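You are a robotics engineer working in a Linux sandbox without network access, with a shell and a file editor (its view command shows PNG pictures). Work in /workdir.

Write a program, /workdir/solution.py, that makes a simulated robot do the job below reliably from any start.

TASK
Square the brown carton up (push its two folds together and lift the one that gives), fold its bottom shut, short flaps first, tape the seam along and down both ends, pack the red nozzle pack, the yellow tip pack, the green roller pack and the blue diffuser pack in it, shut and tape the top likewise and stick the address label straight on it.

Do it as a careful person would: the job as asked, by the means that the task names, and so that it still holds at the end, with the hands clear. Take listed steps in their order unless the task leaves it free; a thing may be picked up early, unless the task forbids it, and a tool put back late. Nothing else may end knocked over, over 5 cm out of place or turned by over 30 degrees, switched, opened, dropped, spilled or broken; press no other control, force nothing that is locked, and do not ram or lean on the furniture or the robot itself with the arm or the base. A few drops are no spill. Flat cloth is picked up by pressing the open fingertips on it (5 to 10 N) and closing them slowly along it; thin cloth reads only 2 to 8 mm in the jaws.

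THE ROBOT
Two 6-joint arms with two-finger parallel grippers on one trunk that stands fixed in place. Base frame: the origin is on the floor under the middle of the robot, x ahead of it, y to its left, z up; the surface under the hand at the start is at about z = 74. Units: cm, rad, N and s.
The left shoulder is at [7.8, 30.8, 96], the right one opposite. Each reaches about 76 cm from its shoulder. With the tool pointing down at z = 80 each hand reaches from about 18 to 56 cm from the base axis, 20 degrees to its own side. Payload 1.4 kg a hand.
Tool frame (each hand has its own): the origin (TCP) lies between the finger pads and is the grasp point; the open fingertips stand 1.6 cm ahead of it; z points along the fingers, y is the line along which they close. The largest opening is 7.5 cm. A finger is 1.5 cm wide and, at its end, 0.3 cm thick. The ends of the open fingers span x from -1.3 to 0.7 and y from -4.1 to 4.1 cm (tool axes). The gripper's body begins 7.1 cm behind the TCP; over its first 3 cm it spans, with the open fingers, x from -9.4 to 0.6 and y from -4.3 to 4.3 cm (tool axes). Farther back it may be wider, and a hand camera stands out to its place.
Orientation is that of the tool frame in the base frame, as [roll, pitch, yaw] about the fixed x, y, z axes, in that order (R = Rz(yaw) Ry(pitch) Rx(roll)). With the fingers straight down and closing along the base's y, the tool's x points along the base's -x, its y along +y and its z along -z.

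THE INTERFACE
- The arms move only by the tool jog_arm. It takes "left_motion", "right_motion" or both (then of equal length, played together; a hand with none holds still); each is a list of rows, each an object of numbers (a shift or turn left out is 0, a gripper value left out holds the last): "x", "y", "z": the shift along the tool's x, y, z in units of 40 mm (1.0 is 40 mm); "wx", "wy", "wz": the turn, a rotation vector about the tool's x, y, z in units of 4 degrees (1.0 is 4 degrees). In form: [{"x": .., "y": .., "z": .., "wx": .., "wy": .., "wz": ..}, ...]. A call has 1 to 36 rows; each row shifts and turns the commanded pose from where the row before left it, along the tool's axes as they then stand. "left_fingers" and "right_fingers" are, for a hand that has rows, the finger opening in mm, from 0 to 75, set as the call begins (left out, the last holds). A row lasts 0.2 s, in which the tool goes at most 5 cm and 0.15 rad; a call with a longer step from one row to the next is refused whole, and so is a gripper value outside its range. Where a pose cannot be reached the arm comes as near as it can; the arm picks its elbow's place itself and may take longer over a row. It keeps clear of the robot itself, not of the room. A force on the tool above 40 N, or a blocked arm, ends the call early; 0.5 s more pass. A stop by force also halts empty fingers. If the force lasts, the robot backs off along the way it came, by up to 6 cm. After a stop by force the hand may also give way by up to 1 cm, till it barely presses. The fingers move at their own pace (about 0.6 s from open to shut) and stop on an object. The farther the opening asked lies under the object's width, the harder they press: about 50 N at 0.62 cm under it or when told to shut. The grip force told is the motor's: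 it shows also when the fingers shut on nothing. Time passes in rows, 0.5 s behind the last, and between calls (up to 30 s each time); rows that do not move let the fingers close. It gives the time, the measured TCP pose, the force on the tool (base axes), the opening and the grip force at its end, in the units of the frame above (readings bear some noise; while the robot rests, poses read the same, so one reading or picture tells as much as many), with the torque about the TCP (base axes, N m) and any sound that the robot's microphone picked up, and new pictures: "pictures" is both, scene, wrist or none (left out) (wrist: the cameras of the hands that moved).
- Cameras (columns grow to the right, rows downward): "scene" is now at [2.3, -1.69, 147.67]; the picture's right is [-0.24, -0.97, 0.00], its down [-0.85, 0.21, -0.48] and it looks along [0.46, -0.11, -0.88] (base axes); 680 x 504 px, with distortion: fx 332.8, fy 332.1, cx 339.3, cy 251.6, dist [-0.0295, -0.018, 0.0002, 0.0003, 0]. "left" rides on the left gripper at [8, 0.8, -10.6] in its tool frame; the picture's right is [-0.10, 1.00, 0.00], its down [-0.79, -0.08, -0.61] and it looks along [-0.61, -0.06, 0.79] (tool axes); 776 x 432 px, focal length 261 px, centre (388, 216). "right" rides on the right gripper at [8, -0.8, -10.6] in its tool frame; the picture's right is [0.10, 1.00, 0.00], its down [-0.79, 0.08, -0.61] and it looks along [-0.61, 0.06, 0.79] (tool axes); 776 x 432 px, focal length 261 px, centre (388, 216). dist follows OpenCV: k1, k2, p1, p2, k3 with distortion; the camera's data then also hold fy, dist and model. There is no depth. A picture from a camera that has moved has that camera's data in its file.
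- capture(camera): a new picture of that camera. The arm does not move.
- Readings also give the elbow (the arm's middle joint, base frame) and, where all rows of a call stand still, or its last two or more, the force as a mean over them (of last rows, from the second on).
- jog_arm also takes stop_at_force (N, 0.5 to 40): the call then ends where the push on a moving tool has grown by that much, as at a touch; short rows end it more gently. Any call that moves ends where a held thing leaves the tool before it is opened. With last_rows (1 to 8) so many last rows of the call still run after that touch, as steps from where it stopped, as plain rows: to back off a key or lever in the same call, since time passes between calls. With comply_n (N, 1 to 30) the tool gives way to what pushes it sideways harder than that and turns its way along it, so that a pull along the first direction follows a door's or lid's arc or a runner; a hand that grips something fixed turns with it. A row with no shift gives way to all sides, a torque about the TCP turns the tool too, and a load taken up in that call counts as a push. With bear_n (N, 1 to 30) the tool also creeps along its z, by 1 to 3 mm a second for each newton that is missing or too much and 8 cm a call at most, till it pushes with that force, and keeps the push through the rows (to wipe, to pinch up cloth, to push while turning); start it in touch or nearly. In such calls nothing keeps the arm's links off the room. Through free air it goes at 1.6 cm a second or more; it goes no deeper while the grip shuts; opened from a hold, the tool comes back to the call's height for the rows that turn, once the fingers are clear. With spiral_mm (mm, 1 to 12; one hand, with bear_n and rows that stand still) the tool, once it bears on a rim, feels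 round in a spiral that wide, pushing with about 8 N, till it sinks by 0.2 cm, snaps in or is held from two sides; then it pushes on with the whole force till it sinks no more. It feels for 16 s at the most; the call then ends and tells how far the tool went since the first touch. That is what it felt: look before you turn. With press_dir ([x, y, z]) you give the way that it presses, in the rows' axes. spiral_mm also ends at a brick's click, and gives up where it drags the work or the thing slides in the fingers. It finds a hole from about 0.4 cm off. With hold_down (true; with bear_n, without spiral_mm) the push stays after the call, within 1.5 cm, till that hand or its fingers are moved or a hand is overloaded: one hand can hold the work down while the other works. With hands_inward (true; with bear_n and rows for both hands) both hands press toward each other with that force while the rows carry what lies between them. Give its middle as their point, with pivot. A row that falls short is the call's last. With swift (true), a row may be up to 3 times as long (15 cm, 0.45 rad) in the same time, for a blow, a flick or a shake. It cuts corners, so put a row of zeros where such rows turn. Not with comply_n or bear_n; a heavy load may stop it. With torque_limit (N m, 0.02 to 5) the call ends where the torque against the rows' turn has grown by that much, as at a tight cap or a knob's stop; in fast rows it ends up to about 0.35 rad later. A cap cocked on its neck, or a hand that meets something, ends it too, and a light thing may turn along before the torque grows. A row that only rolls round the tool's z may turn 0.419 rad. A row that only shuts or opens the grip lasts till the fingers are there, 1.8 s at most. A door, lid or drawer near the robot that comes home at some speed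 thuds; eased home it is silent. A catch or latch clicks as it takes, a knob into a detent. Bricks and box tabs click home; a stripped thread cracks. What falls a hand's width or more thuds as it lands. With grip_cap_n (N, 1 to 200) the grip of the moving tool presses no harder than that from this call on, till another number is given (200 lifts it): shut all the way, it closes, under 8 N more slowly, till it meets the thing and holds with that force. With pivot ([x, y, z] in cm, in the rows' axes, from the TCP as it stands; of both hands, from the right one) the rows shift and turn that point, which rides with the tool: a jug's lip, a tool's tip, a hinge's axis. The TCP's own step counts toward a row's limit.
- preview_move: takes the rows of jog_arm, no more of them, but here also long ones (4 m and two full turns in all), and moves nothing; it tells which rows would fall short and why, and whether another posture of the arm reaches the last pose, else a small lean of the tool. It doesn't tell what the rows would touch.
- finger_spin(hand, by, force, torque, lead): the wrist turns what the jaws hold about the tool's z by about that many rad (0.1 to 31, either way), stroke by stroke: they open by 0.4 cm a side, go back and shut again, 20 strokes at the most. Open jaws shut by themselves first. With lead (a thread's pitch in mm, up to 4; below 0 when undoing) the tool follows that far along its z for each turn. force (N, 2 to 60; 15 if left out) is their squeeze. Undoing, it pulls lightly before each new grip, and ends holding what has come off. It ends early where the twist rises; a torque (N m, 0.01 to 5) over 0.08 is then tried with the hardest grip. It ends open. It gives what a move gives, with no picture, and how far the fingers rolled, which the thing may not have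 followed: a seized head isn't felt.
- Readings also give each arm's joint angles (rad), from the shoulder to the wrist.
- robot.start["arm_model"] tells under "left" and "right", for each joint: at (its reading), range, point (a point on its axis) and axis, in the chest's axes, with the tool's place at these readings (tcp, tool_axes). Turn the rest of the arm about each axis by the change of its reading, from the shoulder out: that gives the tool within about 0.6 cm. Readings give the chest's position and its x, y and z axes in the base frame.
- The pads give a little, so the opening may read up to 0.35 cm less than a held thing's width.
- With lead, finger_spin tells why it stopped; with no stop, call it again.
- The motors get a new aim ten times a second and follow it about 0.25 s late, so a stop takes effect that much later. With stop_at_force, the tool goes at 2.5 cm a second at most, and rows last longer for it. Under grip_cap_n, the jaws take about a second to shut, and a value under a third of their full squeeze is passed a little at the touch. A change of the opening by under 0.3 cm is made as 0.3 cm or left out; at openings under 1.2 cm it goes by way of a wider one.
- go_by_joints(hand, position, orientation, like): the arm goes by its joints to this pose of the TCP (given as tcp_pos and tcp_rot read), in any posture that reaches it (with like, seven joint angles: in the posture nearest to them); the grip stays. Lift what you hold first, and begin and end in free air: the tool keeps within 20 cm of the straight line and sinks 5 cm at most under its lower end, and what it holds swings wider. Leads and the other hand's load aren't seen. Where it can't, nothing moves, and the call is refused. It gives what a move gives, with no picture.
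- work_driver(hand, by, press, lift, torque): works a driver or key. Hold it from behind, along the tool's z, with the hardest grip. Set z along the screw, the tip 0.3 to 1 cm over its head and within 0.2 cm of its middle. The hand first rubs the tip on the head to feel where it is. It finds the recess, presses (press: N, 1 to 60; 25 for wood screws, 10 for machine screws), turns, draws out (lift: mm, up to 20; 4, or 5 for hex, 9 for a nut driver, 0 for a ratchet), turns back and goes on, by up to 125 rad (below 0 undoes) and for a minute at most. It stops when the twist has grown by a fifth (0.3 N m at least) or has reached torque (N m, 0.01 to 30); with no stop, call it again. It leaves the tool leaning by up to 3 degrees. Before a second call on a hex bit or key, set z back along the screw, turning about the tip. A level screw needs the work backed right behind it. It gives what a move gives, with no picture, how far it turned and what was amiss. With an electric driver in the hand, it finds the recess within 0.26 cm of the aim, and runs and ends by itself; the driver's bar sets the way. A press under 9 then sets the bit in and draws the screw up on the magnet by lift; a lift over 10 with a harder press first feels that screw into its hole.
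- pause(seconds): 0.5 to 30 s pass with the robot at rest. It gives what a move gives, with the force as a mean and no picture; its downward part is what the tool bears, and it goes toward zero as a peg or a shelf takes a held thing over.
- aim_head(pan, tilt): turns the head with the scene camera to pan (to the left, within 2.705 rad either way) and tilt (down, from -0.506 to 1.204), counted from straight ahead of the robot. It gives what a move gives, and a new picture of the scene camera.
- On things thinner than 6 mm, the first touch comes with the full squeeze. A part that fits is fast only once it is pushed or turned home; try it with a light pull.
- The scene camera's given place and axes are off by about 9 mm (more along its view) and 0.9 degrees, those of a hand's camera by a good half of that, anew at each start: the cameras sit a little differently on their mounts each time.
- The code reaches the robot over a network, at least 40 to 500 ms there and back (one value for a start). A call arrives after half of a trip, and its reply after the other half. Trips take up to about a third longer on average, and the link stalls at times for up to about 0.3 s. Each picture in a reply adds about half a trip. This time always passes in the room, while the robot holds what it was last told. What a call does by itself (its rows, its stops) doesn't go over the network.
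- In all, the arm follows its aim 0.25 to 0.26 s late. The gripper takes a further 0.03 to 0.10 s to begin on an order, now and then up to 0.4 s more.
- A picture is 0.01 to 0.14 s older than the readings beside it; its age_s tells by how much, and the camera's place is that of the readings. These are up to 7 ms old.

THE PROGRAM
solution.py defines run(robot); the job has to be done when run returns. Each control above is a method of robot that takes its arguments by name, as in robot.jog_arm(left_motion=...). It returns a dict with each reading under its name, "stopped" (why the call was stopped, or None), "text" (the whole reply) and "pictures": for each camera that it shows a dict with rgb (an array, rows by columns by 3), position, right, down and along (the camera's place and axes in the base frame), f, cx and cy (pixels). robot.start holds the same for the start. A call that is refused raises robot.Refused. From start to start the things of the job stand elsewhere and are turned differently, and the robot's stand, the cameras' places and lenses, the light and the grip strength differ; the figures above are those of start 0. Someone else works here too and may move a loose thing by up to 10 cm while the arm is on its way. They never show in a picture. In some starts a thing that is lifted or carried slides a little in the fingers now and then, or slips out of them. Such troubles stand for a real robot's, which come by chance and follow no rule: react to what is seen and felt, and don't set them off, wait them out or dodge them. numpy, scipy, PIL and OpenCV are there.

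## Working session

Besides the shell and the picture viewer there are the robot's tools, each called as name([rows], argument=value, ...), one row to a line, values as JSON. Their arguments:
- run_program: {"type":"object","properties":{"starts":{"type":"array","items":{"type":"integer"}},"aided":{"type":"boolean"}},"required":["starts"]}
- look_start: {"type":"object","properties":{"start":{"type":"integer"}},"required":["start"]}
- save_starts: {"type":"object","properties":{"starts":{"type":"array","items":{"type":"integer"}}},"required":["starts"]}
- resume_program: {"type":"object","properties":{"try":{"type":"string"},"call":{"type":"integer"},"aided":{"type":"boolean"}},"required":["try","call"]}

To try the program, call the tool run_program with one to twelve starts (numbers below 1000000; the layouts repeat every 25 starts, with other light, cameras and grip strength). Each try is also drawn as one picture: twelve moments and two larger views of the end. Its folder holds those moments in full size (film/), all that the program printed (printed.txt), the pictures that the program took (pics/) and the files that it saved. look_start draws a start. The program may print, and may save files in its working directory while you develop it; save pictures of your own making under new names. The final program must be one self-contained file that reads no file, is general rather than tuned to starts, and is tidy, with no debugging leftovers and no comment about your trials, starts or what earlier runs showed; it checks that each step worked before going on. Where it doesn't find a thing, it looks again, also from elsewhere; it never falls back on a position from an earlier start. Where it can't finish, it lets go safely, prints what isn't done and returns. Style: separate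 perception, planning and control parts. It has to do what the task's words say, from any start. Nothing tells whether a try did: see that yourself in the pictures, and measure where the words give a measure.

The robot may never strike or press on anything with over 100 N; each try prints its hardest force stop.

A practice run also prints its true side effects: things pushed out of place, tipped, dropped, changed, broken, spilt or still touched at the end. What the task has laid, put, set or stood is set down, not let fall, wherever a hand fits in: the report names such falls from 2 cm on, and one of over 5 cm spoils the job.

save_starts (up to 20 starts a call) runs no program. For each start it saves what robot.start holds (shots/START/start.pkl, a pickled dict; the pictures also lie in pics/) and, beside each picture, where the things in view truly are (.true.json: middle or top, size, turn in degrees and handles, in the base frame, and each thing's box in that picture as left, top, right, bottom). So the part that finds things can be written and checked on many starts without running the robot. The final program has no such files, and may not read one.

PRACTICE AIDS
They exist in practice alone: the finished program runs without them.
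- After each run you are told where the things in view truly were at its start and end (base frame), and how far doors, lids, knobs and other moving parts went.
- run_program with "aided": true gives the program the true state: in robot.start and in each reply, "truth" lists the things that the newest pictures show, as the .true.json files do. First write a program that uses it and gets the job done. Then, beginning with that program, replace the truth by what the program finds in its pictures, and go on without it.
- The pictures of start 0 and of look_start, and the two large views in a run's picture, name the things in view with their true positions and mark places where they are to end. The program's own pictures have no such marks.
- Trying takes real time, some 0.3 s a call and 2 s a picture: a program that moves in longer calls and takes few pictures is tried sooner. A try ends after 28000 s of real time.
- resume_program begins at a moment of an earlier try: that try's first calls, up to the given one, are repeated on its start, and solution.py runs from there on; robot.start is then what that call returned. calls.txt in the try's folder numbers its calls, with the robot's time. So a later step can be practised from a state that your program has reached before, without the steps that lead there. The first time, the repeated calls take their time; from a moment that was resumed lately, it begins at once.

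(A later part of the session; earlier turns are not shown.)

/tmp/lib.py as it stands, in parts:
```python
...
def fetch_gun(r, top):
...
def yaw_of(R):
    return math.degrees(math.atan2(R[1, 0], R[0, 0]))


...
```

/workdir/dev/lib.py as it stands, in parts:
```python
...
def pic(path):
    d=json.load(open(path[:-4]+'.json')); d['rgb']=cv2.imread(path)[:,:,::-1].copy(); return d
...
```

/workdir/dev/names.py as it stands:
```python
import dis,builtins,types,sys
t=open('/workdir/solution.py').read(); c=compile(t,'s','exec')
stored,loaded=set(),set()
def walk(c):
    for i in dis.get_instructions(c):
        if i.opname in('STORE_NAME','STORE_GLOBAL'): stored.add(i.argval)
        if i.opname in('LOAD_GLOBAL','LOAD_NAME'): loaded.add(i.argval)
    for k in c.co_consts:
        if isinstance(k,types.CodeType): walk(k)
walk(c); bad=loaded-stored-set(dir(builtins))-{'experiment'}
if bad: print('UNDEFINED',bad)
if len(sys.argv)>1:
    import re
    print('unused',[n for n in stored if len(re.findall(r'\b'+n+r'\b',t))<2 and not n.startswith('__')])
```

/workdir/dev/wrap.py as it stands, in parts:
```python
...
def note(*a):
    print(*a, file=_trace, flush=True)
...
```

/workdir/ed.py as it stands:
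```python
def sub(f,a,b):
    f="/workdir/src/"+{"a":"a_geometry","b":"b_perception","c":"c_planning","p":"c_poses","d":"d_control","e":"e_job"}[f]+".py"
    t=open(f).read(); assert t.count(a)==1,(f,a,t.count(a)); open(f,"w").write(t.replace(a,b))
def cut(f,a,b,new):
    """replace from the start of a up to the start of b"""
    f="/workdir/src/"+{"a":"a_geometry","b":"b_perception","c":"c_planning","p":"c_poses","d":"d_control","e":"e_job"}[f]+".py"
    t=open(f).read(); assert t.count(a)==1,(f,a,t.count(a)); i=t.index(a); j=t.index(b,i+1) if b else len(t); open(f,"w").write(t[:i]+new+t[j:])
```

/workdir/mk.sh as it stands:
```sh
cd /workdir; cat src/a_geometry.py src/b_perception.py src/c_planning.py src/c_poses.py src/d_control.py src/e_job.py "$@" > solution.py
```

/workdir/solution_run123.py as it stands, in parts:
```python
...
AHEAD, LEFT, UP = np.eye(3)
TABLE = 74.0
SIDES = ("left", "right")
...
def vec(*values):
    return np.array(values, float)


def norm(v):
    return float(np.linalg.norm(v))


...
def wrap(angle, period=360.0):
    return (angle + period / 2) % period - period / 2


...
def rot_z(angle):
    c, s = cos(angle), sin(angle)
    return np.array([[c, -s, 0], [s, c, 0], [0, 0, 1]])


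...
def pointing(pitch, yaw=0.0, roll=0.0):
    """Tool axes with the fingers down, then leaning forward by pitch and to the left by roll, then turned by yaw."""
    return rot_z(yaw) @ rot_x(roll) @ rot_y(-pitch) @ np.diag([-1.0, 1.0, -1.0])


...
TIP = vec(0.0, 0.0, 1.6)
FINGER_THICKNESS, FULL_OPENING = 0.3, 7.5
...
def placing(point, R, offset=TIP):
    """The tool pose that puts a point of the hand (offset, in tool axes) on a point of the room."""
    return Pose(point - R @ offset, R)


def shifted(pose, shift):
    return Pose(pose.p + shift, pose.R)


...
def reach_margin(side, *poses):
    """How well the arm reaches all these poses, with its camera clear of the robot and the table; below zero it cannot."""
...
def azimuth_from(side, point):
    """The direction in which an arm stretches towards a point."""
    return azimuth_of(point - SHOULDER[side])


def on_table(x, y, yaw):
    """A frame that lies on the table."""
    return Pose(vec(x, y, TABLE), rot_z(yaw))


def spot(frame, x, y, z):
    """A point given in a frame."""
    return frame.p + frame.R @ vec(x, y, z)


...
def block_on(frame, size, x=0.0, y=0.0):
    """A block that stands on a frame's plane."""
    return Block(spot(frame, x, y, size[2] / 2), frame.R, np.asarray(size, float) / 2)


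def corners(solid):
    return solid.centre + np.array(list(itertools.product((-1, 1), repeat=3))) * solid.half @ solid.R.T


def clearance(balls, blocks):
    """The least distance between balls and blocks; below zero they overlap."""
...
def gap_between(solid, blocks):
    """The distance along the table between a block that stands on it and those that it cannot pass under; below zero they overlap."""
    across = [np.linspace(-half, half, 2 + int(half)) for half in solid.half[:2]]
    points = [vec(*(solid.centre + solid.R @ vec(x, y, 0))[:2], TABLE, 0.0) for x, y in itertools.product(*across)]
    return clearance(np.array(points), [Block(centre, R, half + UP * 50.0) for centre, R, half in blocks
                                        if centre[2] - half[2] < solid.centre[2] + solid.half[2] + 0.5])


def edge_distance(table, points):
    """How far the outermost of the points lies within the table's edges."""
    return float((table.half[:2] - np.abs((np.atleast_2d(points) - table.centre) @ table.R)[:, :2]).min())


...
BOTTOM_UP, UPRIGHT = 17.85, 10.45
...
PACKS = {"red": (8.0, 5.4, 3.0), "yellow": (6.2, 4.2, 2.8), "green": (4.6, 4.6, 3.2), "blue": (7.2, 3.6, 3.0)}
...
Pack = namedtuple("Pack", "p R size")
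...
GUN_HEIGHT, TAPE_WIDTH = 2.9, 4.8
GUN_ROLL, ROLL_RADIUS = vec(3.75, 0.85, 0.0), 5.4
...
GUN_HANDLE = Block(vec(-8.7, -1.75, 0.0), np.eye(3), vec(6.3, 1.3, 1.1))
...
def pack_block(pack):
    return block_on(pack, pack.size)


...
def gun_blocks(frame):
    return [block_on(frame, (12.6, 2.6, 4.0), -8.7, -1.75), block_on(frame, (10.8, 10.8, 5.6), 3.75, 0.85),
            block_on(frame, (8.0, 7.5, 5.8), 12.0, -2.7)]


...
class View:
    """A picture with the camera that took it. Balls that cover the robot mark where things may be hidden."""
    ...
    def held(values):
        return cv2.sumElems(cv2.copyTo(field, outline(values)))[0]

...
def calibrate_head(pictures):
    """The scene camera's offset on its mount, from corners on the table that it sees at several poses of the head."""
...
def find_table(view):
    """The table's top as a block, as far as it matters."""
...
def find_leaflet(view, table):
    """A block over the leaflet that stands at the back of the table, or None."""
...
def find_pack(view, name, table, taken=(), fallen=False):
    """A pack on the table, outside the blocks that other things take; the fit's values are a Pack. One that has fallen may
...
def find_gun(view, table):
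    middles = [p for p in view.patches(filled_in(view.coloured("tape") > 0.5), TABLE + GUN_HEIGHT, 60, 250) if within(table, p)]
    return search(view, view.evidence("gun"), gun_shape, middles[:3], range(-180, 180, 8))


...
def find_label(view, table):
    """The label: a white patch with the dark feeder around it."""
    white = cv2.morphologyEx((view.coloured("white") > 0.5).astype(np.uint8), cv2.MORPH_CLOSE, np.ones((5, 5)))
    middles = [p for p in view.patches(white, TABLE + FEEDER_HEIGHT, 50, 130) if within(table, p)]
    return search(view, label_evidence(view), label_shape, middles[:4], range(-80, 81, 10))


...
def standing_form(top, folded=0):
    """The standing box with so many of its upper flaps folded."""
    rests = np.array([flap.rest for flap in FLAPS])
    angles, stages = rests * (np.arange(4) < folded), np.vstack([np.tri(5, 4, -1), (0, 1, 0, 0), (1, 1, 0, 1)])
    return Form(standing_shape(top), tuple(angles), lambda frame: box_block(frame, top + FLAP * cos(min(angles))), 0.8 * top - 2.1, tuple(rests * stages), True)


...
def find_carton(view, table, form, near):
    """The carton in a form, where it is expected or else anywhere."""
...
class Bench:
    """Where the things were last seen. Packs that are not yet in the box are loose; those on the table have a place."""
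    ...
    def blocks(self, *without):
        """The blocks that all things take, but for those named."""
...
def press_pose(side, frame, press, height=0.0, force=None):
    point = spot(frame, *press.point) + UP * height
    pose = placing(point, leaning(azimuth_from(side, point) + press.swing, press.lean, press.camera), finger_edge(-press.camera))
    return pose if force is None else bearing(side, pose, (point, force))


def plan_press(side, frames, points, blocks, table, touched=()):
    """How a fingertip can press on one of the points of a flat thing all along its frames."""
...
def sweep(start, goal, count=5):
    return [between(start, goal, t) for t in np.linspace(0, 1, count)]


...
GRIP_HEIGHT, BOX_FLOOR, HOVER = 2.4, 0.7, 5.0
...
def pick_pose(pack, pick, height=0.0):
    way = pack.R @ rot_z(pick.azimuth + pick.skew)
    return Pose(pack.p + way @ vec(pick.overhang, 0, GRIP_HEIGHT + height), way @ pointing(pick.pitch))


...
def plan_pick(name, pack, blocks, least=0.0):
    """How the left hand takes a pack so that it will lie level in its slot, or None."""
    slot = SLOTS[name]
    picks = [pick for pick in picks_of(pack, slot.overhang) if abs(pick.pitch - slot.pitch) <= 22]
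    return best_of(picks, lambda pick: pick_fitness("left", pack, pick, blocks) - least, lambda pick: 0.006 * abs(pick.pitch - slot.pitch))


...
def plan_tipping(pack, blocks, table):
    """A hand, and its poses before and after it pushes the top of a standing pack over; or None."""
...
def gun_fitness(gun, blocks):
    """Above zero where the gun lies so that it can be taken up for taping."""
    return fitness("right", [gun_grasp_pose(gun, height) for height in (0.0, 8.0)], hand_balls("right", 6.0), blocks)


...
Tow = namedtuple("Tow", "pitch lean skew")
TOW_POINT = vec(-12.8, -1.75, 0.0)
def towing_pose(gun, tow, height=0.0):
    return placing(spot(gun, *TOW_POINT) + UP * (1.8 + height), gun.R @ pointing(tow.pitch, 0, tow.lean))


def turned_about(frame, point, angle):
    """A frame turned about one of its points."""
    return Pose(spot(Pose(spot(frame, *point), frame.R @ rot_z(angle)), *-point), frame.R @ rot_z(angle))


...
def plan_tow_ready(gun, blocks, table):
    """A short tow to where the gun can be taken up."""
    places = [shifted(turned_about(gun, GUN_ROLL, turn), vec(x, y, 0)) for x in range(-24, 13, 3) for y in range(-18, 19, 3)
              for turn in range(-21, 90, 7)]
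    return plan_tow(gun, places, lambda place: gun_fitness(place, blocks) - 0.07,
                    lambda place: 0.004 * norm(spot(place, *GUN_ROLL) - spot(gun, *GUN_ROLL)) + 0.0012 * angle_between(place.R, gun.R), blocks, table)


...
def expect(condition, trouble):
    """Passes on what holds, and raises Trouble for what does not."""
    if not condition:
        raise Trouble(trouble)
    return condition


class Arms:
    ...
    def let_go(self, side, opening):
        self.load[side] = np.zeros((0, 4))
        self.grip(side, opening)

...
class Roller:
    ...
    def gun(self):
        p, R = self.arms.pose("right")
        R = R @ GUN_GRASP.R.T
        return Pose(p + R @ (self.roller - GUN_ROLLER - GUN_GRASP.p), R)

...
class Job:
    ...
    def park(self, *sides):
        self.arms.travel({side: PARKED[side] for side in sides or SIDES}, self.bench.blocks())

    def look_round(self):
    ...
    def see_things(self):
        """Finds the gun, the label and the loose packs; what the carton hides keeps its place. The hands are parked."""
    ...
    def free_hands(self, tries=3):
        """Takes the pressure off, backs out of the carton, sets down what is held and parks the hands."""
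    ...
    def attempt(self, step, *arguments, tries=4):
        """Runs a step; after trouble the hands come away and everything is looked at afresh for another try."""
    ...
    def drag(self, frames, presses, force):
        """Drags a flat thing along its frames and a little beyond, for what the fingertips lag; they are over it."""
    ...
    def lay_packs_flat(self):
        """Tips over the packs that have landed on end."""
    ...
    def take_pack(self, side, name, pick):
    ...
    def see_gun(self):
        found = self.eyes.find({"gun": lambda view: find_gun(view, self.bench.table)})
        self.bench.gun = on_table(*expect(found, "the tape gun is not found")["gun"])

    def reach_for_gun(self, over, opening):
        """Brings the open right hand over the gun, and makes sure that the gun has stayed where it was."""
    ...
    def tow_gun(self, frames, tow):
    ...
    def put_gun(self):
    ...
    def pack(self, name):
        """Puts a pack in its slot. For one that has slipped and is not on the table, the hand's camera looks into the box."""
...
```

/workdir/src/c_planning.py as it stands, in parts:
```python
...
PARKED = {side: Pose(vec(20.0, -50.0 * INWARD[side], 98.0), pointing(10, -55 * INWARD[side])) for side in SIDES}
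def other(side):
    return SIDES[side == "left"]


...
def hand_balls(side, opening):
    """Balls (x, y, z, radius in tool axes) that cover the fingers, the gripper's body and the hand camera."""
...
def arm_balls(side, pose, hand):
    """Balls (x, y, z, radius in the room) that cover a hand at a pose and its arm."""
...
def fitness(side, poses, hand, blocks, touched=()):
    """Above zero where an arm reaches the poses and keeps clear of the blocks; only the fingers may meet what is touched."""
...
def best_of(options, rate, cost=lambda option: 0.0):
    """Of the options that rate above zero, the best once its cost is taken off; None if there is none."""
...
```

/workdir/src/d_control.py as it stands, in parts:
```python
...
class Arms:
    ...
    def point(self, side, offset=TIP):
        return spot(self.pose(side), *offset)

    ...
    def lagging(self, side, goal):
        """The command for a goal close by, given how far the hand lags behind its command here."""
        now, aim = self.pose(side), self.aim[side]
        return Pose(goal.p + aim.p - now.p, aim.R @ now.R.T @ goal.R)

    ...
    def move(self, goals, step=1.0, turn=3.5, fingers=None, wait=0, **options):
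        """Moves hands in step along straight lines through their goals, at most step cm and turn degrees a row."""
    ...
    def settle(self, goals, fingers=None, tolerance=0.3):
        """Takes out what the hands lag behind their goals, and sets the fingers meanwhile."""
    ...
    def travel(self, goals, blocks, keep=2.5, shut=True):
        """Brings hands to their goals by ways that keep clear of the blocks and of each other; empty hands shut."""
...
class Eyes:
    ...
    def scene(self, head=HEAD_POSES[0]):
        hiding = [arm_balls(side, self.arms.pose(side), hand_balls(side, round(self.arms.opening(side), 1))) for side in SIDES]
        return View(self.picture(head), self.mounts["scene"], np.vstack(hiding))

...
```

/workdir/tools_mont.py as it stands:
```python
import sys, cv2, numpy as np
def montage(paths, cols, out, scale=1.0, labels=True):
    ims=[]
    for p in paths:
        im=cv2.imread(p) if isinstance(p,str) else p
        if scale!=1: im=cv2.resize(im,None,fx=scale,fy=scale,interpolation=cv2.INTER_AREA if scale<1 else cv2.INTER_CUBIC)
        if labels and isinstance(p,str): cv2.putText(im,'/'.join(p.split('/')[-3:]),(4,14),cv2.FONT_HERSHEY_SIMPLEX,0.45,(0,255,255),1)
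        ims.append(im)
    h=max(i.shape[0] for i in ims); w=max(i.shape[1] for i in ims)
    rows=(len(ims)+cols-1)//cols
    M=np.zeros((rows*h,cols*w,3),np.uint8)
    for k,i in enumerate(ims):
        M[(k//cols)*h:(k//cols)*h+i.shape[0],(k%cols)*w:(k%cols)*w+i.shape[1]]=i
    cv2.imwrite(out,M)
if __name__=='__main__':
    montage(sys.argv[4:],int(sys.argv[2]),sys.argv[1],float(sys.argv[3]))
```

View /workdir/v/m.png

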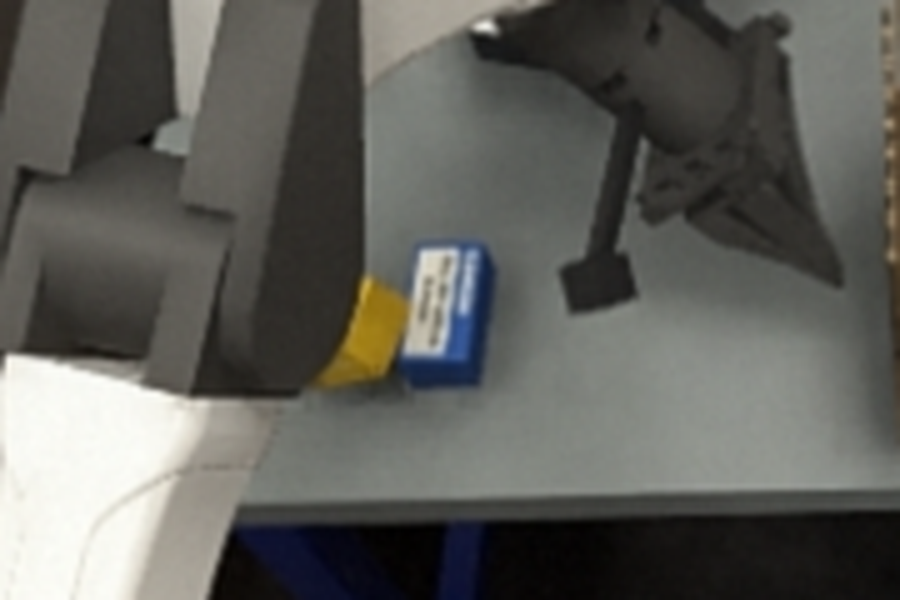

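```bash
cd /workdir && PYTHONPATH=/workdir python3 - <<'E'
from ed import sub
sub('p','''def packing_pose(box, across''','''def plan_pushing_down(point, tall, blocks, table):
    """A hand, and its poses before and after it pushes a leaning pack from a point into the open, passing over the packs
    that lie flat; or None."""
    def way(side, heading, turn, pitch):
        axes = pointing(pitch, azimuth_from(side, point) + turn)
        return [placing(spot(on_table(*point[:2], heading), along, 0, 4.1), axes) for along in (-6.0, 5.5)]

    def rate(choice):
        side, landing = choice[0], block_on(on_table(*point[:2], choice[1]), (10.0, 6.0, 3.0), x=7.0)
        return min(fitness(side, way(*choice), hand_balls(side, 0.0), tall), gap_between(landing, blocks) / 40 + 0.02,
                   edge_distance(table, corners(landing)) / 30)

    choice = best_of(itertools.product(SIDES, range(0, 360, 20), (0, -40, 40), (10, 25, 40)), rate, lambda choice: 0.0005 * choice[3])
    return choice and (choice[0], way(*choice))


def packing_pose(box, across''')
sub('e','''        """Tips over the packs that have landed on end."""
        bench = self.bench
        for name in [name for name, pack in bench.packs.items() if pack.size[2] > 5.0]:
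            plan = plan_tipping(bench.packs[name], bench.blocks(name), bench.table)
            if plan:
                side, (start, end) = plan
                self.arms.travel({other(side): PARKED[other(side)], side: start}, bench.blocks(), keep=1.5)
                self.arms.settle({side: start})
                self.arms.move({side: [self.arms.lagging(side, pose) for pose in (end, shifted(end, UP * 4.0))]}, step=0.6)
                self.park()
                self.see_things()
''','''        """Pushes over the packs that have landed askew, which show but fit no outline, and those that have landed on end."""
        bench = self.bench
        for name in [name for name in bench.loose if name not in bench.packs]:
            askew = find_pack(self.eyes.scene(), name, bench.table, bench.blocks(*PACKS), fallen=True).values
            if askew:
                self.push_pack(plan_pushing_down(askew.p, bench.blocks(*PACKS), bench.blocks(), bench.table), [block_on(askew, (9.0, 9.0, 6.0))])
        for name in [name for name, pack in bench.packs.items() if pack.size[2] > 5.0]:
            self.push_pack(plan_tipping(bench.packs[name], bench.blocks(name), bench.table), [])

    def push_pack(self, plan, unplaced):
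        if plan:
            side, (start, end) = plan
            self.arms.travel({other(side): PARKED[other(side)], side: start}, self.bench.blocks() + unplaced, keep=1.5)
            self.arms.settle({side: start})
            self.arms.move({side: [self.arms.lagging(side, pose) for pose in (end, shifted(end, UP * 4.0))]}, step=0.6)
            self.park()
            self.see_things()
''')
E
./mk.sh; cat dev/lib.py | head -30; grep -n "def travel" -A32 src/d_control.py; sed -n 77,133p src/c_planning.py
cat > dev/t316b.py <<'E'
from lib import *
import time
d='/workdir/runs/123_start316/pics/'
fs=sorted(glob.glob(d+'*_scene.png'))
m=calibrate_head([pic(f) for f in fs[1:6]][::-1]); t=find_table(View(pic(fs[5]),m))
v=View(pic(d+'355_scene.png'),m)
b=Bench(); b.table=t; b.leaflet=[find_leaflet(View(pic(fs[5]),m),t)]; b.gun=on_table(*find_gun(v,t).values); b.label=on_table(*find_label(v,t).values)
b.form=standing_form(UPRIGHT); f=find_carton(v,t,b.form,on_table(45,-5,0)); print(f); b.carton=on_table(*f.values[:3])
for n in ('green','blue'): b.packs[n]=find_pack(v,n,t).values
print('red',find_pack(v,'red',t,b.blocks(*PACKS),True))
a=find_pack(v,'yellow',t,b.blocks(*PACKS),True).values
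t0=time.time(); p=plan_pushing_down(a.p,b.blocks(*PACKS),b.blocks(),t); print(time.time()-t0,p[0],[spot(x,*TIP).round(1) for x in p[1]],p[1][0].R[:,2].round(2))
print(clearance(arm_balls(p[0],p[1][0],hand_balls(p[0],0.0)),b.blocks()+[block_on(a,(9.,9.,6.))]))
# the gun
g=on_table(72.3,-46.7,103); 
d='/workdir/runs/121_start304/pics/'
fs=sorted(glob.glob(d+'*_scene.png'))
m=calibrate_head([pic(f) for f in fs[1:6]][::-1]); t=find_table(View(pic(fs[5]),m)); lf=find_leaflet(View(pic(fs[5]),m),t)
g=on_table(*find_gun(View(pic(fs[-1]),m),t).values); print(g.p,yaw_of(g.R),spot(g,*TOW_POINT),spot(g,*GUN_ROLL),GUN_ROLL,GUN_HANDLE)
for tow in [Tow(*values) for values in itertools.product((10,30,48,60,70), (0, -12,-30,-50,30), (0,))]:
    print(tow, round(fitness("right", [towing_pose(g, tow, h) for h in (0.0, HOVER)], hand_balls("right", 5.5), [lf]),2),end='; ')
print()
for pitch in (10,30,45,60):
    q=spot(g,*TOW_POINT); r=spot(g,*GUN_ROLL)
    print(pitch,[round(reach_margin('right',placing(vec(*x[:2],z),pointing(pitch,azimuth_from('right',x)))),2) for x,z in ((q,TABLE+2),(q+AHEAD*4,TABLE+2),(r,TABLE+5),(r+AHEAD*7,TABLE+3))])
E
cd dev; python3 t316b.py
```

```text
import sys,json,pickle,glob,os,time
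sys.path.insert(0,'/workdir')
from tools_mont import montage
for f in ('a_geometry','b_perception','c_planning','c_poses'): exec(open(f'/workdir/src/{f}.py').read())
np.set_printoptions(precision=2,suppress=True,linewidth=170)
def pic(path):
    d=json.load(open(path[:-4]+'.json')); d['rgb']=cv2.imread(path)[:,:,::-1].copy(); return d
def truth(s):
    d={}
    for c in ['scene','right','left']:
        for t in json.load(open(f'/workdir/shots/{s}/pics/000_{c}.true.json'))['things']: d[t['name']]=t
    return d
def overlay(v,parts,k=3,pad=25,im=None):
    im=cv2.resize(v.rgb[:,:,::-1].copy(),None,fx=k,fy=k,interpolation=cv2.INTER_CUBIC)
    for p in parts:
        h=cv2.convexHull(((v.project(p)+.5)*k-.5).astype(np.float32)); cv2.polylines(im,[np.round(h*8).astype(np.int32)],True,(255,255,0),1,cv2.LINE_AA,3)
    P=v.project(np.vstack(parts)); a=np.maximum(P.min(0)-pad,0).astype(int)*k; b=(P.max(0)+pad).astype(int)*k
    return im[a[1]:b[1],a[0]:b[0]]
def load_state(run,key):
    def full(x):
        if not isinstance(x, tuple): return x
        if x[0] == "@form": return globals()[x[1][0]](*x[1][1]) if len(x[1]) > 1 else globals()[x[1][0]]
        if x[0] == "@nt": return globals()[x[1]](*[full(v) for v in x[2]])
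        if x[0] == "@np": return np.array(x[1], float).reshape(x[2])
        if x[0] == "@dict": return {k: full(v) for k, v in x[1].items()}
        return {"@list": list, "@tuple": tuple}[x[0]](full(v) for v in x[1])
    st=full(pickle.load(open(f'/workdir/runs/{run}/states.pkl','rb'))[key][2]); b=Bench(); vars(b).update(st['bench']); ARM_ERROR.update(st['job'].get('errors',{})); return b,st['job']

def P(x,s): return as_true(s,Pose(vec(*x[s+'_tcp_pos']),Rotation.from_euler('xyz',x[s+'_tcp_rot']).as_matrix()))
def load_log(run):
124:    def travel(self, goals, blocks, keep=2.5, shut=True):
125-        """Brings hands to their goals by ways that keep clear of the blocks and of each other; empty hands shut."""
126-        goals = {side: goal for side, goal in goals.items() if not alike(goal, self.aim[side], 0.05, 0.2)}
127-        hands = {side: self.hand(side) for side in SIDES}
128-        ways = {}
129-        for order in itertools.permutations(goals):
130-            at, ways = dict(self.aim), {}
131-            for side in order:
132-                beside = arm_balls(other(side), at[other(side)], hands[other(side)])
133-                ways[side], at[side] = plan_travel(side, at[side], goals[side], hands[side], blocks, beside, keep), goals[side]
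134-            if all(ways.values()):
135-                break
136-        expect(all(ways.values()), "there is no free way for a hand")
137-        both = len(ways) == 2 and in_step(ways, hands)
138-        for part in [both] if both else [{side: way} for side, way in ways.items()]:
139-            fingers = {side: 0.0 for side in part if shut and not len(self.load[side]) and self.opening(side) > 0.2
140-                       and clearance(arm_balls(side, self.pose(side), hands[side]), blocks) > 0.5}
141-            expect(self.move(part, step=4.8, turn=8.2, fingers=fingers), "a hand fell short on its way")
142-        for side in self.adrift & set(goals):
143-            self.aim[side] = self.anchor(side)
144-            self.move({side: goals[side]})
145-
146-    def pause(self, seconds):
147-        self.reply = self.robot.pause(seconds=seconds)
148-
149-
150-class Eyes:
151-    """Takes pictures and finds the things in them."""
152-
153-    HEAD_POSES = ((0.0, 1.0), (-0.45, 0.95), (0.35, 1.0))
154-
155-    def __init__(self, robot, arms):
156-        self.robot, self.arms = robot, arms

def plan_travel(side, start, goal, hand, blocks, other_arm, keep):
    """Tool poses from start to goal that keep clear of the blocks and the other arm, or None."""
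    blocks = [*blocks, TABLE_BLOCK, *ROBOT_BLOCKS]

    def room(pose):
        balls = arm_balls(side, pose, hand)
        return min(clearance(balls, blocks), ball_clearance(balls, other_arm) - 1.0, shoulder_room(side, pose))

    ends = [(pose, room(pose)) for pose in (start, goal)]
    if ball_clearance(arm_balls(side, goal, hand), other_arm) < 0:
        return None

    def free(a, b):
        for q in joint_line(a, b):
            pose = arm_chain(side, q)[2]
            need = min([keep] + [at - 0.2 + 0.2 * norm(pose.p - end.p) for end, at in ends])
            if room(pose) < need:
                return False
        return True

    random = np.random.default_rng(0)
    first, last = (np.clip(solve_joints(side, pose)[0], JOINT_LOW, JOINT_HIGH) for pose in (start, goal))
    trees = [[first]], [[last]]
    way = [first, last] if free(first, last) else None
    for attempt in range(900):
        if way:
            break
        grown, facing = trees[attempt % 2], trees[1 - attempt % 2]
        branch = grown[random.integers(len(grown))]
        pose = arm_chain(side, branch[-1])[2]
        step = (5 * UP - 4 * pose.R[:, 2]) * random.uniform(0, 2) + random.normal(0, 4, 3)
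        q, margin = solve_joints(side, Pose(pose.p + step, turned_by(random.normal(0, 0.2, 3)) @ pose.R))
        if margin < 0.05 or not free(branch[-1], q):
            continue
        grown.append(branch + [q])
        nearest = min(facing, key=lambda b: norm(b[-1] - q))
        if free(q, nearest[-1]):
            way = (grown[-1] + nearest[::-1])[::1 - 2 * (attempt % 2)]
    if not way:
        return None
    joints, at = [], 0
    while at < len(way) - 1:
        far = next(k for k in range(len(way) - 1, at, -1) if k == at + 1 or free(way[at], way[k]))
        joints += joint_line(way[at], way[far])
        at = far
    return [arm_chain(side, q)[2] for q in joints[:-1]] + [goal]


def in_step(ways, hands):
    """Both arms' ways stretched to one length, or None if the arms would then meet."""
    count = max(map(len, ways.values()))
    stretched = {side: [way[math.ceil((k + 1) * len(way) / count) - 1] for k in range(count)] for side, way in ways.items()}
    for left, right in zip(stretched["left"][:-1], stretched["right"]):
        if ball_clearance(arm_balls("left", left, hands["left"]), arm_balls("right", right, hands["right"])) < 4.0:
            return None
    return stretched
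Fit(values=array([46.66, -0.16, -0.32, -0.2 , -1.16,  2.07,  2.35]), misfit=np.float64(0.014251781472684086), seen=np.float64(0.9730961268117698))
red Fit(values=None, misfit=1.0, seen=0.0)
0.22207283973693848 left [array([46.1, 23.8, 78.1]), array([48.1, 35.1, 78.1])] [ 0.17 -0.   -0.98]
-0.1292571231401487
[ 72.25 -46.69  74.  ] 103.30581804620869 [ 76.9  -58.75  74.  ] [ 70.56 -43.24  74.  ] [3.75 0.85 0.  ] Block(centre=array([-8.7 , -1.75,  0.  ]), R=array([[1., 0., 0.],
       [0., 1., 0.],
       [0., 0., 1.]]), half=array([6.3, 1.3, 1.1]))
Tow(pitch=10, lean=0, skew=0) -1.98; Tow(pitch=10, lean=-12, skew=0) -1.61; Tow(pitch=10, lean=-30, skew=0) -1.08; Tow(pitch=10, lean=-50, skew=0) -0.56; Tow(pitch=10, lean=30, skew=0) -2.85; Tow(pitch=30, lean=0, skew=0) -2.43; Tow(pitch=30, lean=-12, skew=0) -2.11; Tow(pitch=30, lean=-30, skew=0) -1.66; Tow(pitch=30, lean=-50, skew=0) -1.21; Tow(pitch=30, lean=30, skew=0) -3.19; Tow(pitch=48, lean=0, skew=0) -2.84; Tow(pitch=48, lean=-12, skew=0) -2.6; Tow(pitch=48, lean=-30, skew=0) -2.27; Tow(pitch=48, lean=-50, skew=0) -2.01; Tow(pitch=48, lean=30, skew=0) -3.44; Tow(pitch=60, lean=0, skew=0) -3.09; Tow(pitch=60, lean=-12, skew=0) -2.91; Tow(pitch=60, lean=-30, skew=0) -2.69; Tow(pitch=60, lean=-50, skew=0) -2.54; Tow(pitch=60, lean=30, skew=0) -3.57; Tow(pitch=70, lean=0, skew=0) -3.3; Tow(pitch=70, lean=-12, skew=0) -3.17; Tow(pitch=70, lean=-30, skew=0) -3.01; Tow(pitch=70, lean=-50, skew=0) -2.9; Tow(pitch=70, lean=30, skew=0) -3.66; 
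10 [-1.92, -2.23, -1.07, -1.61]
30 [-1.17, -1.48, -0.31, -0.86]
45 [-0.66, -0.97, 0.21, -0.35]
60 [-0.25, -0.56, np.float64(0.06), np.float64(-0.11)]
```

```bash
cd /workdir && grep -n "^Press" -B2 -A62 src/c_poses.py; grep -n "GUN_" src/a_geometry.py src/c_poses.py | head -24; grep -n "def gun_blocks" -A5 src/*.py; grep -n "^def sweep" -A6 src/*.py; grep -n "^def gap_between" -A8 src/*.py; cat dev/wrap.py | sed -n '/^def run/,$p'
```

```text
22-
23-# A fingertip that presses on something flat: where (in that thing's frame) and how the hand leans.
24:Press = namedtuple("Press", "point lean swing camera")
25-LEANS = tuple(itertools.product((25, 35, 45, 55, 62, 68), (0, -30, 30), (-1, 1)))
26-
27-
28-def press_pose(side, frame, press, height=0.0, force=None):
29-    point = spot(frame, *press.point) + UP * height
30-    pose = placing(point, leaning(azimuth_from(side, point) + press.swing, press.lean, press.camera), finger_edge(-press.camera))
31-    return pose if force is None else bearing(side, pose, (point, force))
32-
33-
34-def plan_press(side, frames, points, blocks, table, touched=()):
35-    """How a fingertip can press on one of the points of a flat thing all along its frames."""
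36-    def rate(press):
37-        if not all(within(table, spot(frame, *press.point), 2.5) for frame in frames):
38-            return -1.0
39-        poses = [press_pose(side, frame, press) for frame in frames] + [press_pose(side, frames[0], press, 3.0)]
40-        return fitness(side, poses, hand_balls(side, 0.0), blocks, touched)
41-
42-    return best_of([Press(point, *lean) for point in points for lean in LEANS], rate,
43-                   lambda press: 0.001 * (abs(press.lean - 35) + abs(press.swing)) + 0.01 * (press.camera != INWARD[side])
44-                   + 0.01 * points.index(press.point))
45-
46-
47-def plan_pull(pack, blocks, table):
48-    """Frames and a press by which a fingertip, hooked over a pack's far edge, draws it nearer; None if there are none."""
49-    for side in sorted(SIDES, key=lambda side: norm(pack.p - SHOULDER[side])):
50-        for swing in (0, 25, -25):
51-            away = rot_z(azimuth_from(side, pack.p) + swing) @ AHEAD
52-            frames = sweep(pack, shifted(pack, -3.5 * away), 3)
53-            edge = 0.5 / np.abs(pack.R.T @ away / pack.size).max()
54-            if min(gap_between(block_on(frame, pack.size), blocks) for frame in frames[1:]) > 0.5:
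55-                press = plan_press(side, frames, [tuple(pack.R.T @ away * (edge + 1.3) + UP * (pack.size[2] - 0.4))], blocks, table)
56-                if press:
57-                    return frames, {side: press}
58-    return None
59-
60-
61-def sweep(start, goal, count=5):
62-    return [between(start, goal, t) for t in np.linspace(0, 1, count)]
63-
64-
65-def plan_drag(start, goal, blocks, table):
66-    """Frames and two presses that drag the flat carton to a goal, or as far towards it as one go allows; None if none do."""
67-    points = {"left": [(x, y, 1.1) for y in (5, 8, 0) for x in (0, -4, 4, 9, -9)],
68-              "right": [(x, y, 1.3) for y in (-19, -15, -23) for x in (0, -4, 4, 9, -9)]}
69-    for part in (1.0, 0.6, 0.35):
70-        frames = sweep(start, between(start, goal, part))
71-        presses = {side: plan_press(side, frames, points[side], blocks, table) for side in SIDES}
72-        if all(presses.values()) and all(ball_clearance(*[arm_balls(side, press_pose(side, frame, presses[side]), hand_balls(side, 0.0))
73-                                                          for side in SIDES]) > 2.0 for frame in frames):
74-            return frames, presses
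75-    return None
76-
77-
78-FORK_OPENING, OVERBEND, NEAREST_TUBE = 0.5, 135.0, 40.5
79-BRACING_TIP, FORK_TIP = finger_edge(1), finger_edge(-1, FORK_OPENING)
80-# How the right hand leans: flat, so that the fold lies between its fingertips, or steep, for a fold that stands off the table.
81-FLAT_FORK, STEEP_FORK = 40.0, 26.0
82-
83-
84-def bracing_pose(carton, point, angle=0.0, force=np.zeros(3)):
85-    """The left fingertip at the fold that stays down; it leans and then backs away as the short walls pass an angle."""
86-    point = point + carton.R @ LEFT * max(0.0, 9.2 * math.tan(math.radians(max(angle - 90, 0))) - 5.0)
src/a_geometry.py:322:# The tape gun: x runs from the handle to the roller, z along the roll's axis; lying, its middle is at GUN_HEIGHT.
src/a_geometry.py:323:GUN_HEIGHT, TAPE_WIDTH = 2.9, 4.8
src/a_geometry.py:324:GUN_ROLL, ROLL_RADIUS = vec(3.75, 0.85, 0.0), 5.4
src/a_geometry.py:325:GUN_ROLLER, ROLLER_RADIUS = vec(14.15, -5.05, 0.0), 1.2
src/a_geometry.py:326:GUN_HANDLE = Block(vec(-8.7, -1.75, 0.0), np.eye(3), vec(6.3, 1.3, 1.1))
src/c_poses.py:465:GUN_GRASP = Pose(vec(-5.8, -1.75, -0.8), pointing(-12, 180))
src/c_poses.py:466:GUN_MIDDLE, GUN_WEIGHT = vec(2.2, -1.0, 0.0), 5.0
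src/c_poses.py:467:GUN_BALLS = np.array([(3.75 + 3 * cos(a), 0.85 + 3 * sin(a), 0, 3.0) for a in range(0, 360, 60)] + [(11.5, -2.8, 0, 2.8)]
src/c_poses.py:469:GUN_IN_HAND = np.column_stack([(GUN_BALLS[:, :3] - GUN_GRASP.p) @ GUN_GRASP.R, GUN_BALLS[:, 3]])
src/c_poses.py:480:    return Pose(spot(gun, *(GUN_GRASP.p + UP * (GUN_HEIGHT + height))), gun.R @ GUN_GRASP.R)
src/c_poses.py:485:    return bearing("right", pose, (spot(pose, *(GUN_MIDDLE - GUN_GRASP.p) @ GUN_GRASP.R), UP * GUN_WEIGHT))
src/c_poses.py:509:    ends = [Pose(spot(frame, *GUN_ROLL), frame.R) for frame in (start, goal)]
src/c_poses.py:510:    return [Pose(spot(frame, *-GUN_ROLL), frame.R) for frame in sweep(*ends)]
src/c_poses.py:542:    places = [shifted(turned_about(gun, GUN_ROLL, turn), vec(x, y, 0)) for x in range(-24, 13, 3) for y in range(-18, 19, 3)
src/c_poses.py:545:                    lambda place: 0.004 * norm(spot(place, *GUN_ROLL) - spot(gun, *GUN_ROLL)) + 0.0012 * angle_between(place.R, gun.R), blocks, table)
src/c_poses.py:554:def taping_pose(box, at, lean, roller=GUN_ROLLER, force=None):
src/c_poses.py:560:    pose = Pose(point + R @ (GUN_GRASP.p - roller), R @ GUN_GRASP.R)
src/c_poses.py:563:    return bearing("right", pose, (point + R @ (GUN_MIDDLE - roller), UP * GUN_WEIGHT), (point, box.R @ vec(0, *force)))
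src/c_poses.py:566:def taping_course(box, top, roller=GUN_ROLLER):
src/c_poses.py:586:        gun = np.column_stack([right.p + GUN_IN_HAND[:, :3] @ right.R.T, GUN_IN_HAND[:, 3]])
src/c_poses.py:599:    gun_hand, course = np.vstack([hand_balls("right", 2.6), GUN_IN_HAND]), sum(taping_course(box, top), [])
src/a_geometry.py:350:def gun_blocks(frame):
src/a_geometry.py-351-    return [block_on(frame, (12.6, 2.6, 4.0), -8.7, -1.75), block_on(frame, (10.8, 10.8, 5.6), 3.75, 0.85),
src/a_geometry.py-352-            block_on(frame, (8.0, 7.5, 5.8), 12.0, -2.7)]
src/c_poses.py:61:def sweep(start, goal, count=5):
src/c_poses.py-62-    return [between(start, goal, t) for t in np.linspace(0, 1, count)]
src/c_poses.py-63-
src/c_poses.py-64-
src/c_poses.py-65-def plan_drag(start, goal, blocks, table):
src/c_poses.py-66-    """Frames and two presses that drag the flat carton to a goal, or as far towards it as one go allows; None if none do."""
src/c_poses.py-67-    points = {"left": [(x, y, 1.1) for y in (5, 8, 0) for x in (0, -4, 4, 9, -9)],
src/a_geometry.py:277:def gap_between(solid, blocks):
src/a_geometry.py-278-    """The distance along the table between a block that stands on it and those that it cannot pass under; below zero they overlap."""
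src/a_geometry.py-279-    across = [np.linspace(-half, half, 2 + int(half)) for half in solid.half[:2]]
src/a_geometry.py-280-    points = [vec(*(solid.centre + solid.R @ vec(x, y, 0))[:2], TABLE, 0.0) for x, y in itertools.product(*across)]
src/a_geometry.py-281-    return clearance(np.array(points), [Block(centre, R, half + UP * 50.0) for centre, R, half in blocks
src/a_geometry.py-282-                                        if centre[2] - half[2] < solid.centre[2] + solid.half[2] + 0.5])
src/a_geometry.py-283-
src/a_geometry.py-284-
src/a_geometry.py-285-def edge_distance(table, points):
def run(robot):
    proxy = Proxy(robot); job = Job(proxy); proxy.arms = job.arms
    steps, first, states = job.steps(), 0, {}
    if RESUME:
        first, proxy.n, state, reply = pickle.loads(base64.b64decode(RESUME))
        for k, o in (("job", job), ("arms", job.arms), ("eyes", job.eyes), ("bench", job.bench)): vars(o).update(_full(state)[k])
        job.arms.reply = reply; ARM_ERROR.update(job.errors)
    result = "DONE"
    def keep(key, number):
        states[key] = (number, proxy.n, _state(job), {k: v for k, v in job.arms.reply.items() if k not in ("pictures", "truth")})
        pickle.dump(states, open("states.pkl", "wb"))
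    attempt = job.attempt
    def _attempt(step, *a, **k):
        keep("c%d" % proxy.n, -1); note("--- attempt", step.__name__, "at call", proxy.n); return attempt(step, *a, **k)
    job.attempt = _attempt; steps = job.steps(); job.keep = lambda: (keep("c%d" % proxy.n, -1), note("--- kept at call", proxy.n))
    if "experiment" in globals(): steps, first = [("experiment", lambda: experiment(job, proxy))], 0
    try:
        for number, (name, step) in list(enumerate(steps))[first:]:
            note("=== STEP", number, name, "at call", proxy.n)
            keep(number, number)
            if STOP_AFTER is not None and number > STOP_AFTER: result = "HALTED before " + name; break
            try: step()
            except Trouble as trouble:
                result = "FAILED %s: %s" % (name, trouble)
                with contextlib.suppress(Trouble): job.free_hands()
                break
            if name.startswith('finding'):
                b = job.bench
                note("    table", corners(b.table)[:, 0].min(), corners(b.table)[:, 1].max(), "leaflet", [l.centre for l in b.leaflet], "mount", job.eyes.mounts["scene"] * vec(10, 10, 10, 1000, 1000, 1000))
                for h in SIDES: note("    ARM", h, np.degrees(ARM_ERROR[h][:6]), ARM_ERROR[h][6:], job.eyes.mounts[h][:3], np.degrees(job.eyes.mounts[h][3:]))
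    except Exception:
        note(traceback.format_exc()); result = "CRASH " + traceback.format_exc().splitlines()[-1]
    note(result); _trace.close()
    pickle.dump(proxy.log, open("log.pkl", "wb"))
    troubles = [l.strip()[8:] for l in open("trace.txt") if l.startswith("TROUBLE")]
    print(result, "| %.0f s, %d calls, %d pics |" % (proxy.t, proxy.n, proxy.pics), troubles)
```

```bash
cd /workdir && PYTHONPATH=/workdir python3 - <<'E'
from ed import sub
sub('p','''def plan_tow_home(gun''','''def handle_push(gun, yaw, pitch):
    """The gun's frames and the poses of the shut right hand while it pushes the handle round the roll, up to a yaw."""
    turn = wrap(yaw - yaw_of(gun.R))
    frames = [turned_about(gun, GUN_ROLL, angle) for angle in np.linspace(-math.copysign(14.0, turn), turn, 3 + int(abs(turn) / 15))]
    points = [spot(frame, -10.0, -1.75 + math.copysign(2.0, turn), 2.4) for frame in frames]
    return frames, [placing(point, pointing(pitch, azimuth_from("right", point))) for point in points]


def plan_fetching(gun, blocks, table):
    """For a gun that cannot be towed: the place to which it is dragged by its roll, and the yaw and the hand's pitch for
    pushing its handle round there; or None."""
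    room = min(2.0, *(gap_between(part, blocks) for part in gun_blocks(gun)))

    def rate(choice):
        frames, poses = handle_push(*choice)
        margin = min(gun_fitness(frames[-1], blocks), edge_distance(table, corners(gun_blocks(frames[-1])[1])) / 20)
        for frame, pose in zip(frames, poses):
            if margin > 0:
                margin = min(margin, fitness("right", [pose], hand_balls("right", 0.0), blocks + gun_blocks(frame)[1:]))
        for frame in sweep(gun, choice[0])[1:] + frames[1:]:
            if margin > 0:
                margin = min(margin, *(0.1 + (gap_between(part, blocks) - room) / 10 for part in gun_blocks(frame)))
        return margin

    places = [gun] + [shifted(gun, vec(x, y, 0)) for x in range(-30, 13, 4) for y in range(-30, 19, 4)]
    return best_of(itertools.product(places, (0, 20, 40, 60), (20, 45)), rate,
                   lambda choice: 0.12 * (choice[0] is not gun) + 0.004 * norm(choice[0].p - gun.p))


def plan_tow_home(gun''')
sub('e','''    def take_gun(self):
        arms, bench = self.arms, self.bench
        for _ in range(3):
            if gun_fitness(bench.gun, bench.blocks("gun")) < 0.02:
                self.tow_gun(*expect(plan_tow_ready(bench.gun, bench.blocks("gun"), bench.table), "the tape gun is out of reach"))
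''','''    def fetch_gun(self):
        """Works a gun that has fallen awkwardly one step back: drags it nearer by its roll, or pushes its handle round."""
        arms, bench = self.arms, self.bench
        place, *push = expect(plan_fetching(bench.gun, bench.blocks("gun"), bench.table), "the tape gun is out of reach")
        if place is bench.gun:
            start, *way = handle_push(place, *push)[1]
            self.reach_for_gun(shifted(start, UP * HOVER), 0.0)
            arms.move({"right": [arms.lagging("right", pose) for pose in (start, *way, shifted(way[-1], UP * HOVER))]}, step=1.0)
        else:
            frames, top = sweep(bench.gun, place), (*GUN_ROLL[:2], GUN_HEIGHT + TAPE_WIDTH / 2)
            press = expect(plan_press("right", frames, [top], bench.blocks("gun"), bench.table), "the tape gun is out of reach")
            self.reach_for_gun(press_pose("right", frames[0], press, 3.0), 0.0)
            self.drag(frames, {"right": press}, 12.0)
        self.park()
        self.see_gun()

    def take_gun(self):
        arms, bench = self.arms, self.bench
        for _ in range(6):
            if gun_fitness(bench.gun, bench.blocks("gun")) < 0.02:
                tow = plan_tow_ready(bench.gun, bench.blocks("gun"), bench.table)
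                self.tow_gun(*tow) if tow else self.fetch_gun()
''')
E
cat > dev/t304b.py <<'E'
from lib import *
d='/workdir/runs/121_start304/pics/'
fs=sorted(glob.glob(d+'*_scene.png'))
m=calibrate_head([pic(f) for f in fs[1:6]][::-1]); t=find_table(View(pic(fs[5]),m)); lf=find_leaflet(View(pic(fs[5]),m),t)
v=View(pic(fs[-1]),m)
b=Bench(); b.table=t; b.leaflet=[lf]; b.gun=on_table(*find_gun(v,t).values); b.label=on_table(*find_label(v,t).values)
b.form=standing_form(UPRIGHT,4); f=find_carton(v,t,b.form,on_table(42,-10,-30)); print(f); b.carton=on_table(*f.values[:3])
print('home',find_gun(View(pic(fs[6]),m),t).values)
for g in [b.gun]+[on_table(*x) for x in ((60,-45,103),(60,-50,150),(65,-45,-90),(55,-50,-60),(72,-50,20),(62,-55,180),(50,-55,120))]:
    t0=time.time(); tow=plan_tow_ready(g,b.blocks('gun'),t); t1=time.time()
    p=plan_fetching(g,b.blocks('gun'),t)
    pr=p and p[0] is not g and plan_press("right", sweep(g,p[0]), [(*GUN_ROLL[:2], 5.3)], b.blocks("gun"), t)
    print(g.p,round(yaw_of(g.R)),'tow',bool(tow),round(t1-t0,1),'fetch',p and (p[0].p-g.p,p[1:]),round(time.time()-t1,1),pr and pr[1:])
E
cd dev; python3 t304b.py
```

```text
Fit(values=array([ 39.04, -14.87,  58.57,  89.78,  90.94,  55.95,  54.72]), misfit=np.float64(0.015702531248037183), seen=np.float64(0.9537403429432825))
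home [ 43.99 -53.5    9.73]
[ 72.25 -46.69  74.  ] 103 tow False 0.2 fetch (array([-22.,   6.,   0.]), (40, 20)) 0.3 (55, 30, 1)
[ 60. -45.  74.] 103 tow False 0.4 fetch (array([-14.,  -2.,   0.]), (40, 20)) 0.2 (35, 0, 1)
[ 60. -50.  74.] 150 tow False 0.4 fetch (array([-14.,   2.,   0.]), (40, 20)) 0.2 (35, 0, 1)
[ 65. -45.  74.] -90 tow False 0.4 fetch (array([-10.,   2.,   0.]), (40, 20)) 0.2 (35, 0, 1)
[ 55. -50.  74.] -60 tow True 0.4 fetch (array([-2.,  2.,  0.]), (40, 20)) 0.1 (35, 0, 1)
[ 72. -50.  74.] 20 tow True 0.9 fetch (array([-22.,  -2.,   0.]), (40, 20)) 0.3 (55, 0, 1)
[ 62. -55.  74.] 180 tow False 0.5 fetch (array([-14.,  10.,   0.]), (40, 20)) 0.3 (35, 0, 1)
[ 50. -55.  74.] 120 tow False 0.5 fetch (array([-6.,  2.,  0.]), (20, 20)) 0.1 (35, 0, 1)
```

```bash
cd /workdir && PYTHONPATH=/workdir python3 - <<'E'
from ed import sub
sub('p','''        margin = min(gun_fitness(frames[-1], blocks), edge_distance(table, corners(gun_blocks(frames[-1])[1])) / 20)
''','''        towing = [towing_pose(frames[-1], Tow(35, -6, 0), height) for height in (0.0, HOVER)]
        margin = min(max(gun_fitness(frames[-1], blocks), fitness("right", towing, hand_balls("right", 5.5), blocks)),
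                     edge_distance(table, corners(gun_blocks(frames[-1])[1])) / 20)
''')
E
cat > dev/x45.py <<'E'
def experiment(job, proxy):
    arms, bench = job.arms, job.bench
    job.look_round()
    def say(*a): note(*a); print(*a)
    def gun(): return np.round(bench.gun.p[:2], 1), round(yaw_of(bench.gun.R))
    try:
        names = [n for n in PACKS if plan_pick(n, bench.packs[n], bench.blocks(n))]
        best = None
        for n in names:
            pick = plan_pick(n, bench.packs[n], bench.blocks(n))
            for m in bench.packs:
                for a in range(0, 360, 30) if m != n else ():
                    for y in range(0, 180, 30):
                        o = bench.packs[m]; d = rot_z(a) @ AHEAD
                        edge = 0.5 / np.abs(o.R.T @ d / o.size).max()
                        place = Pack(o.p + d * (edge + 1.0), rot_z(y + yaw_of(bench.packs[n].R) - 90), bench.packs[n].size)
                        r = min(fitness("left", [pick_pose(place, pick._replace(skew=0), h) for h in (3.6, 9.0)], hand_balls("left", 7.5), bench.blocks(n, m)), gap_between(pack_block(place), bench.blocks(n, m)) / 40)
                        if best is None or r > best[0]: best = r, n, m, pick, place
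        r, n, m, pick, place = best
        job.take_pack("left", n, pick); pick = job.held[2]
        arms.travel({"left": pick_pose(place, pick, 9.0)}, bench.blocks(), keep=1.5)
        arms.move({"left": arms.lagging("left", pick_pose(place, pick, 3.7))})
        job.held = None; arms.let_go("left", FULL_OPENING); arms.move({"left": shifted(arms.aim["left"], UP * 7)})
        job.fallen.append(n); job.park(); job.see_things()
        say("dropped", n, "on", m, "found", n in bench.packs and (bench.packs[n].p.round(1), bench.packs[n].size))
        for k in range(2):
            job.lay_packs_flat()
            say("after push", n in bench.packs and (bench.packs[n].p.round(1), bench.packs[n].size))
    except Trouble as t:
        say("pack trouble", t); job.free_hands()
    try:
        say("gun", gun())
        for yaw in (130, 110, 90, -100, -80):
            for pitch in (20, 45):
                frames, poses = handle_push(bench.gun, yaw, pitch)
                if min(fitness("right", [p], hand_balls("right", 0.0), bench.blocks("gun", "carton") + gun_blocks(f)[1:]) for f, p in zip(frames, poses)) > 0 and min(gap_between(part, bench.blocks("gun")) for f in frames for part in gun_blocks(f)) > -1: break
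            else: continue
            break
        else: yaw = None
        if yaw:
            job.reach_for_gun(shifted(poses[0], UP * HOVER), 0.0)
            arms.move({"right": [arms.lagging("right", pose) for pose in (*poses, shifted(poses[-1], UP * HOVER))]}, step=1.0)
            job.park(); job.see_gun(); say("pushed to", yaw, gun())
        for dx in (18, 14, 10, 6):
            frames = sweep(bench.gun, shifted(bench.gun, vec(dx, 0, 0)))
            press = plan_press("right", frames, [(*GUN_ROLL[:2], 5.3)], bench.blocks("gun"), bench.table)
            if press and min(gap_between(part, bench.blocks("gun")) for part in gun_blocks(frames[-1])) > 0.5:
                job.reach_for_gun(press_pose("right", frames[0], press, 3.0), 0.0); job.drag(frames, {"right": press}, 12.0)
                job.park(); job.see_gun(); say("dragged by", dx, gun()); break
        fetch, tow = job.fetch_gun, job.tow_gun
        job.fetch_gun = lambda: (fetch(), say("fetched", gun()))
        job.tow_gun = lambda *a: (tow(*a), say("towed", gun()))
        job.attempt(job.take_gun); say("taken"); job.put_gun(); job.park()
    except Trouble as t:
        say("gun trouble", t)
E
./mkdev.py - - - dev/x45.py
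```

```text
(no output)
```

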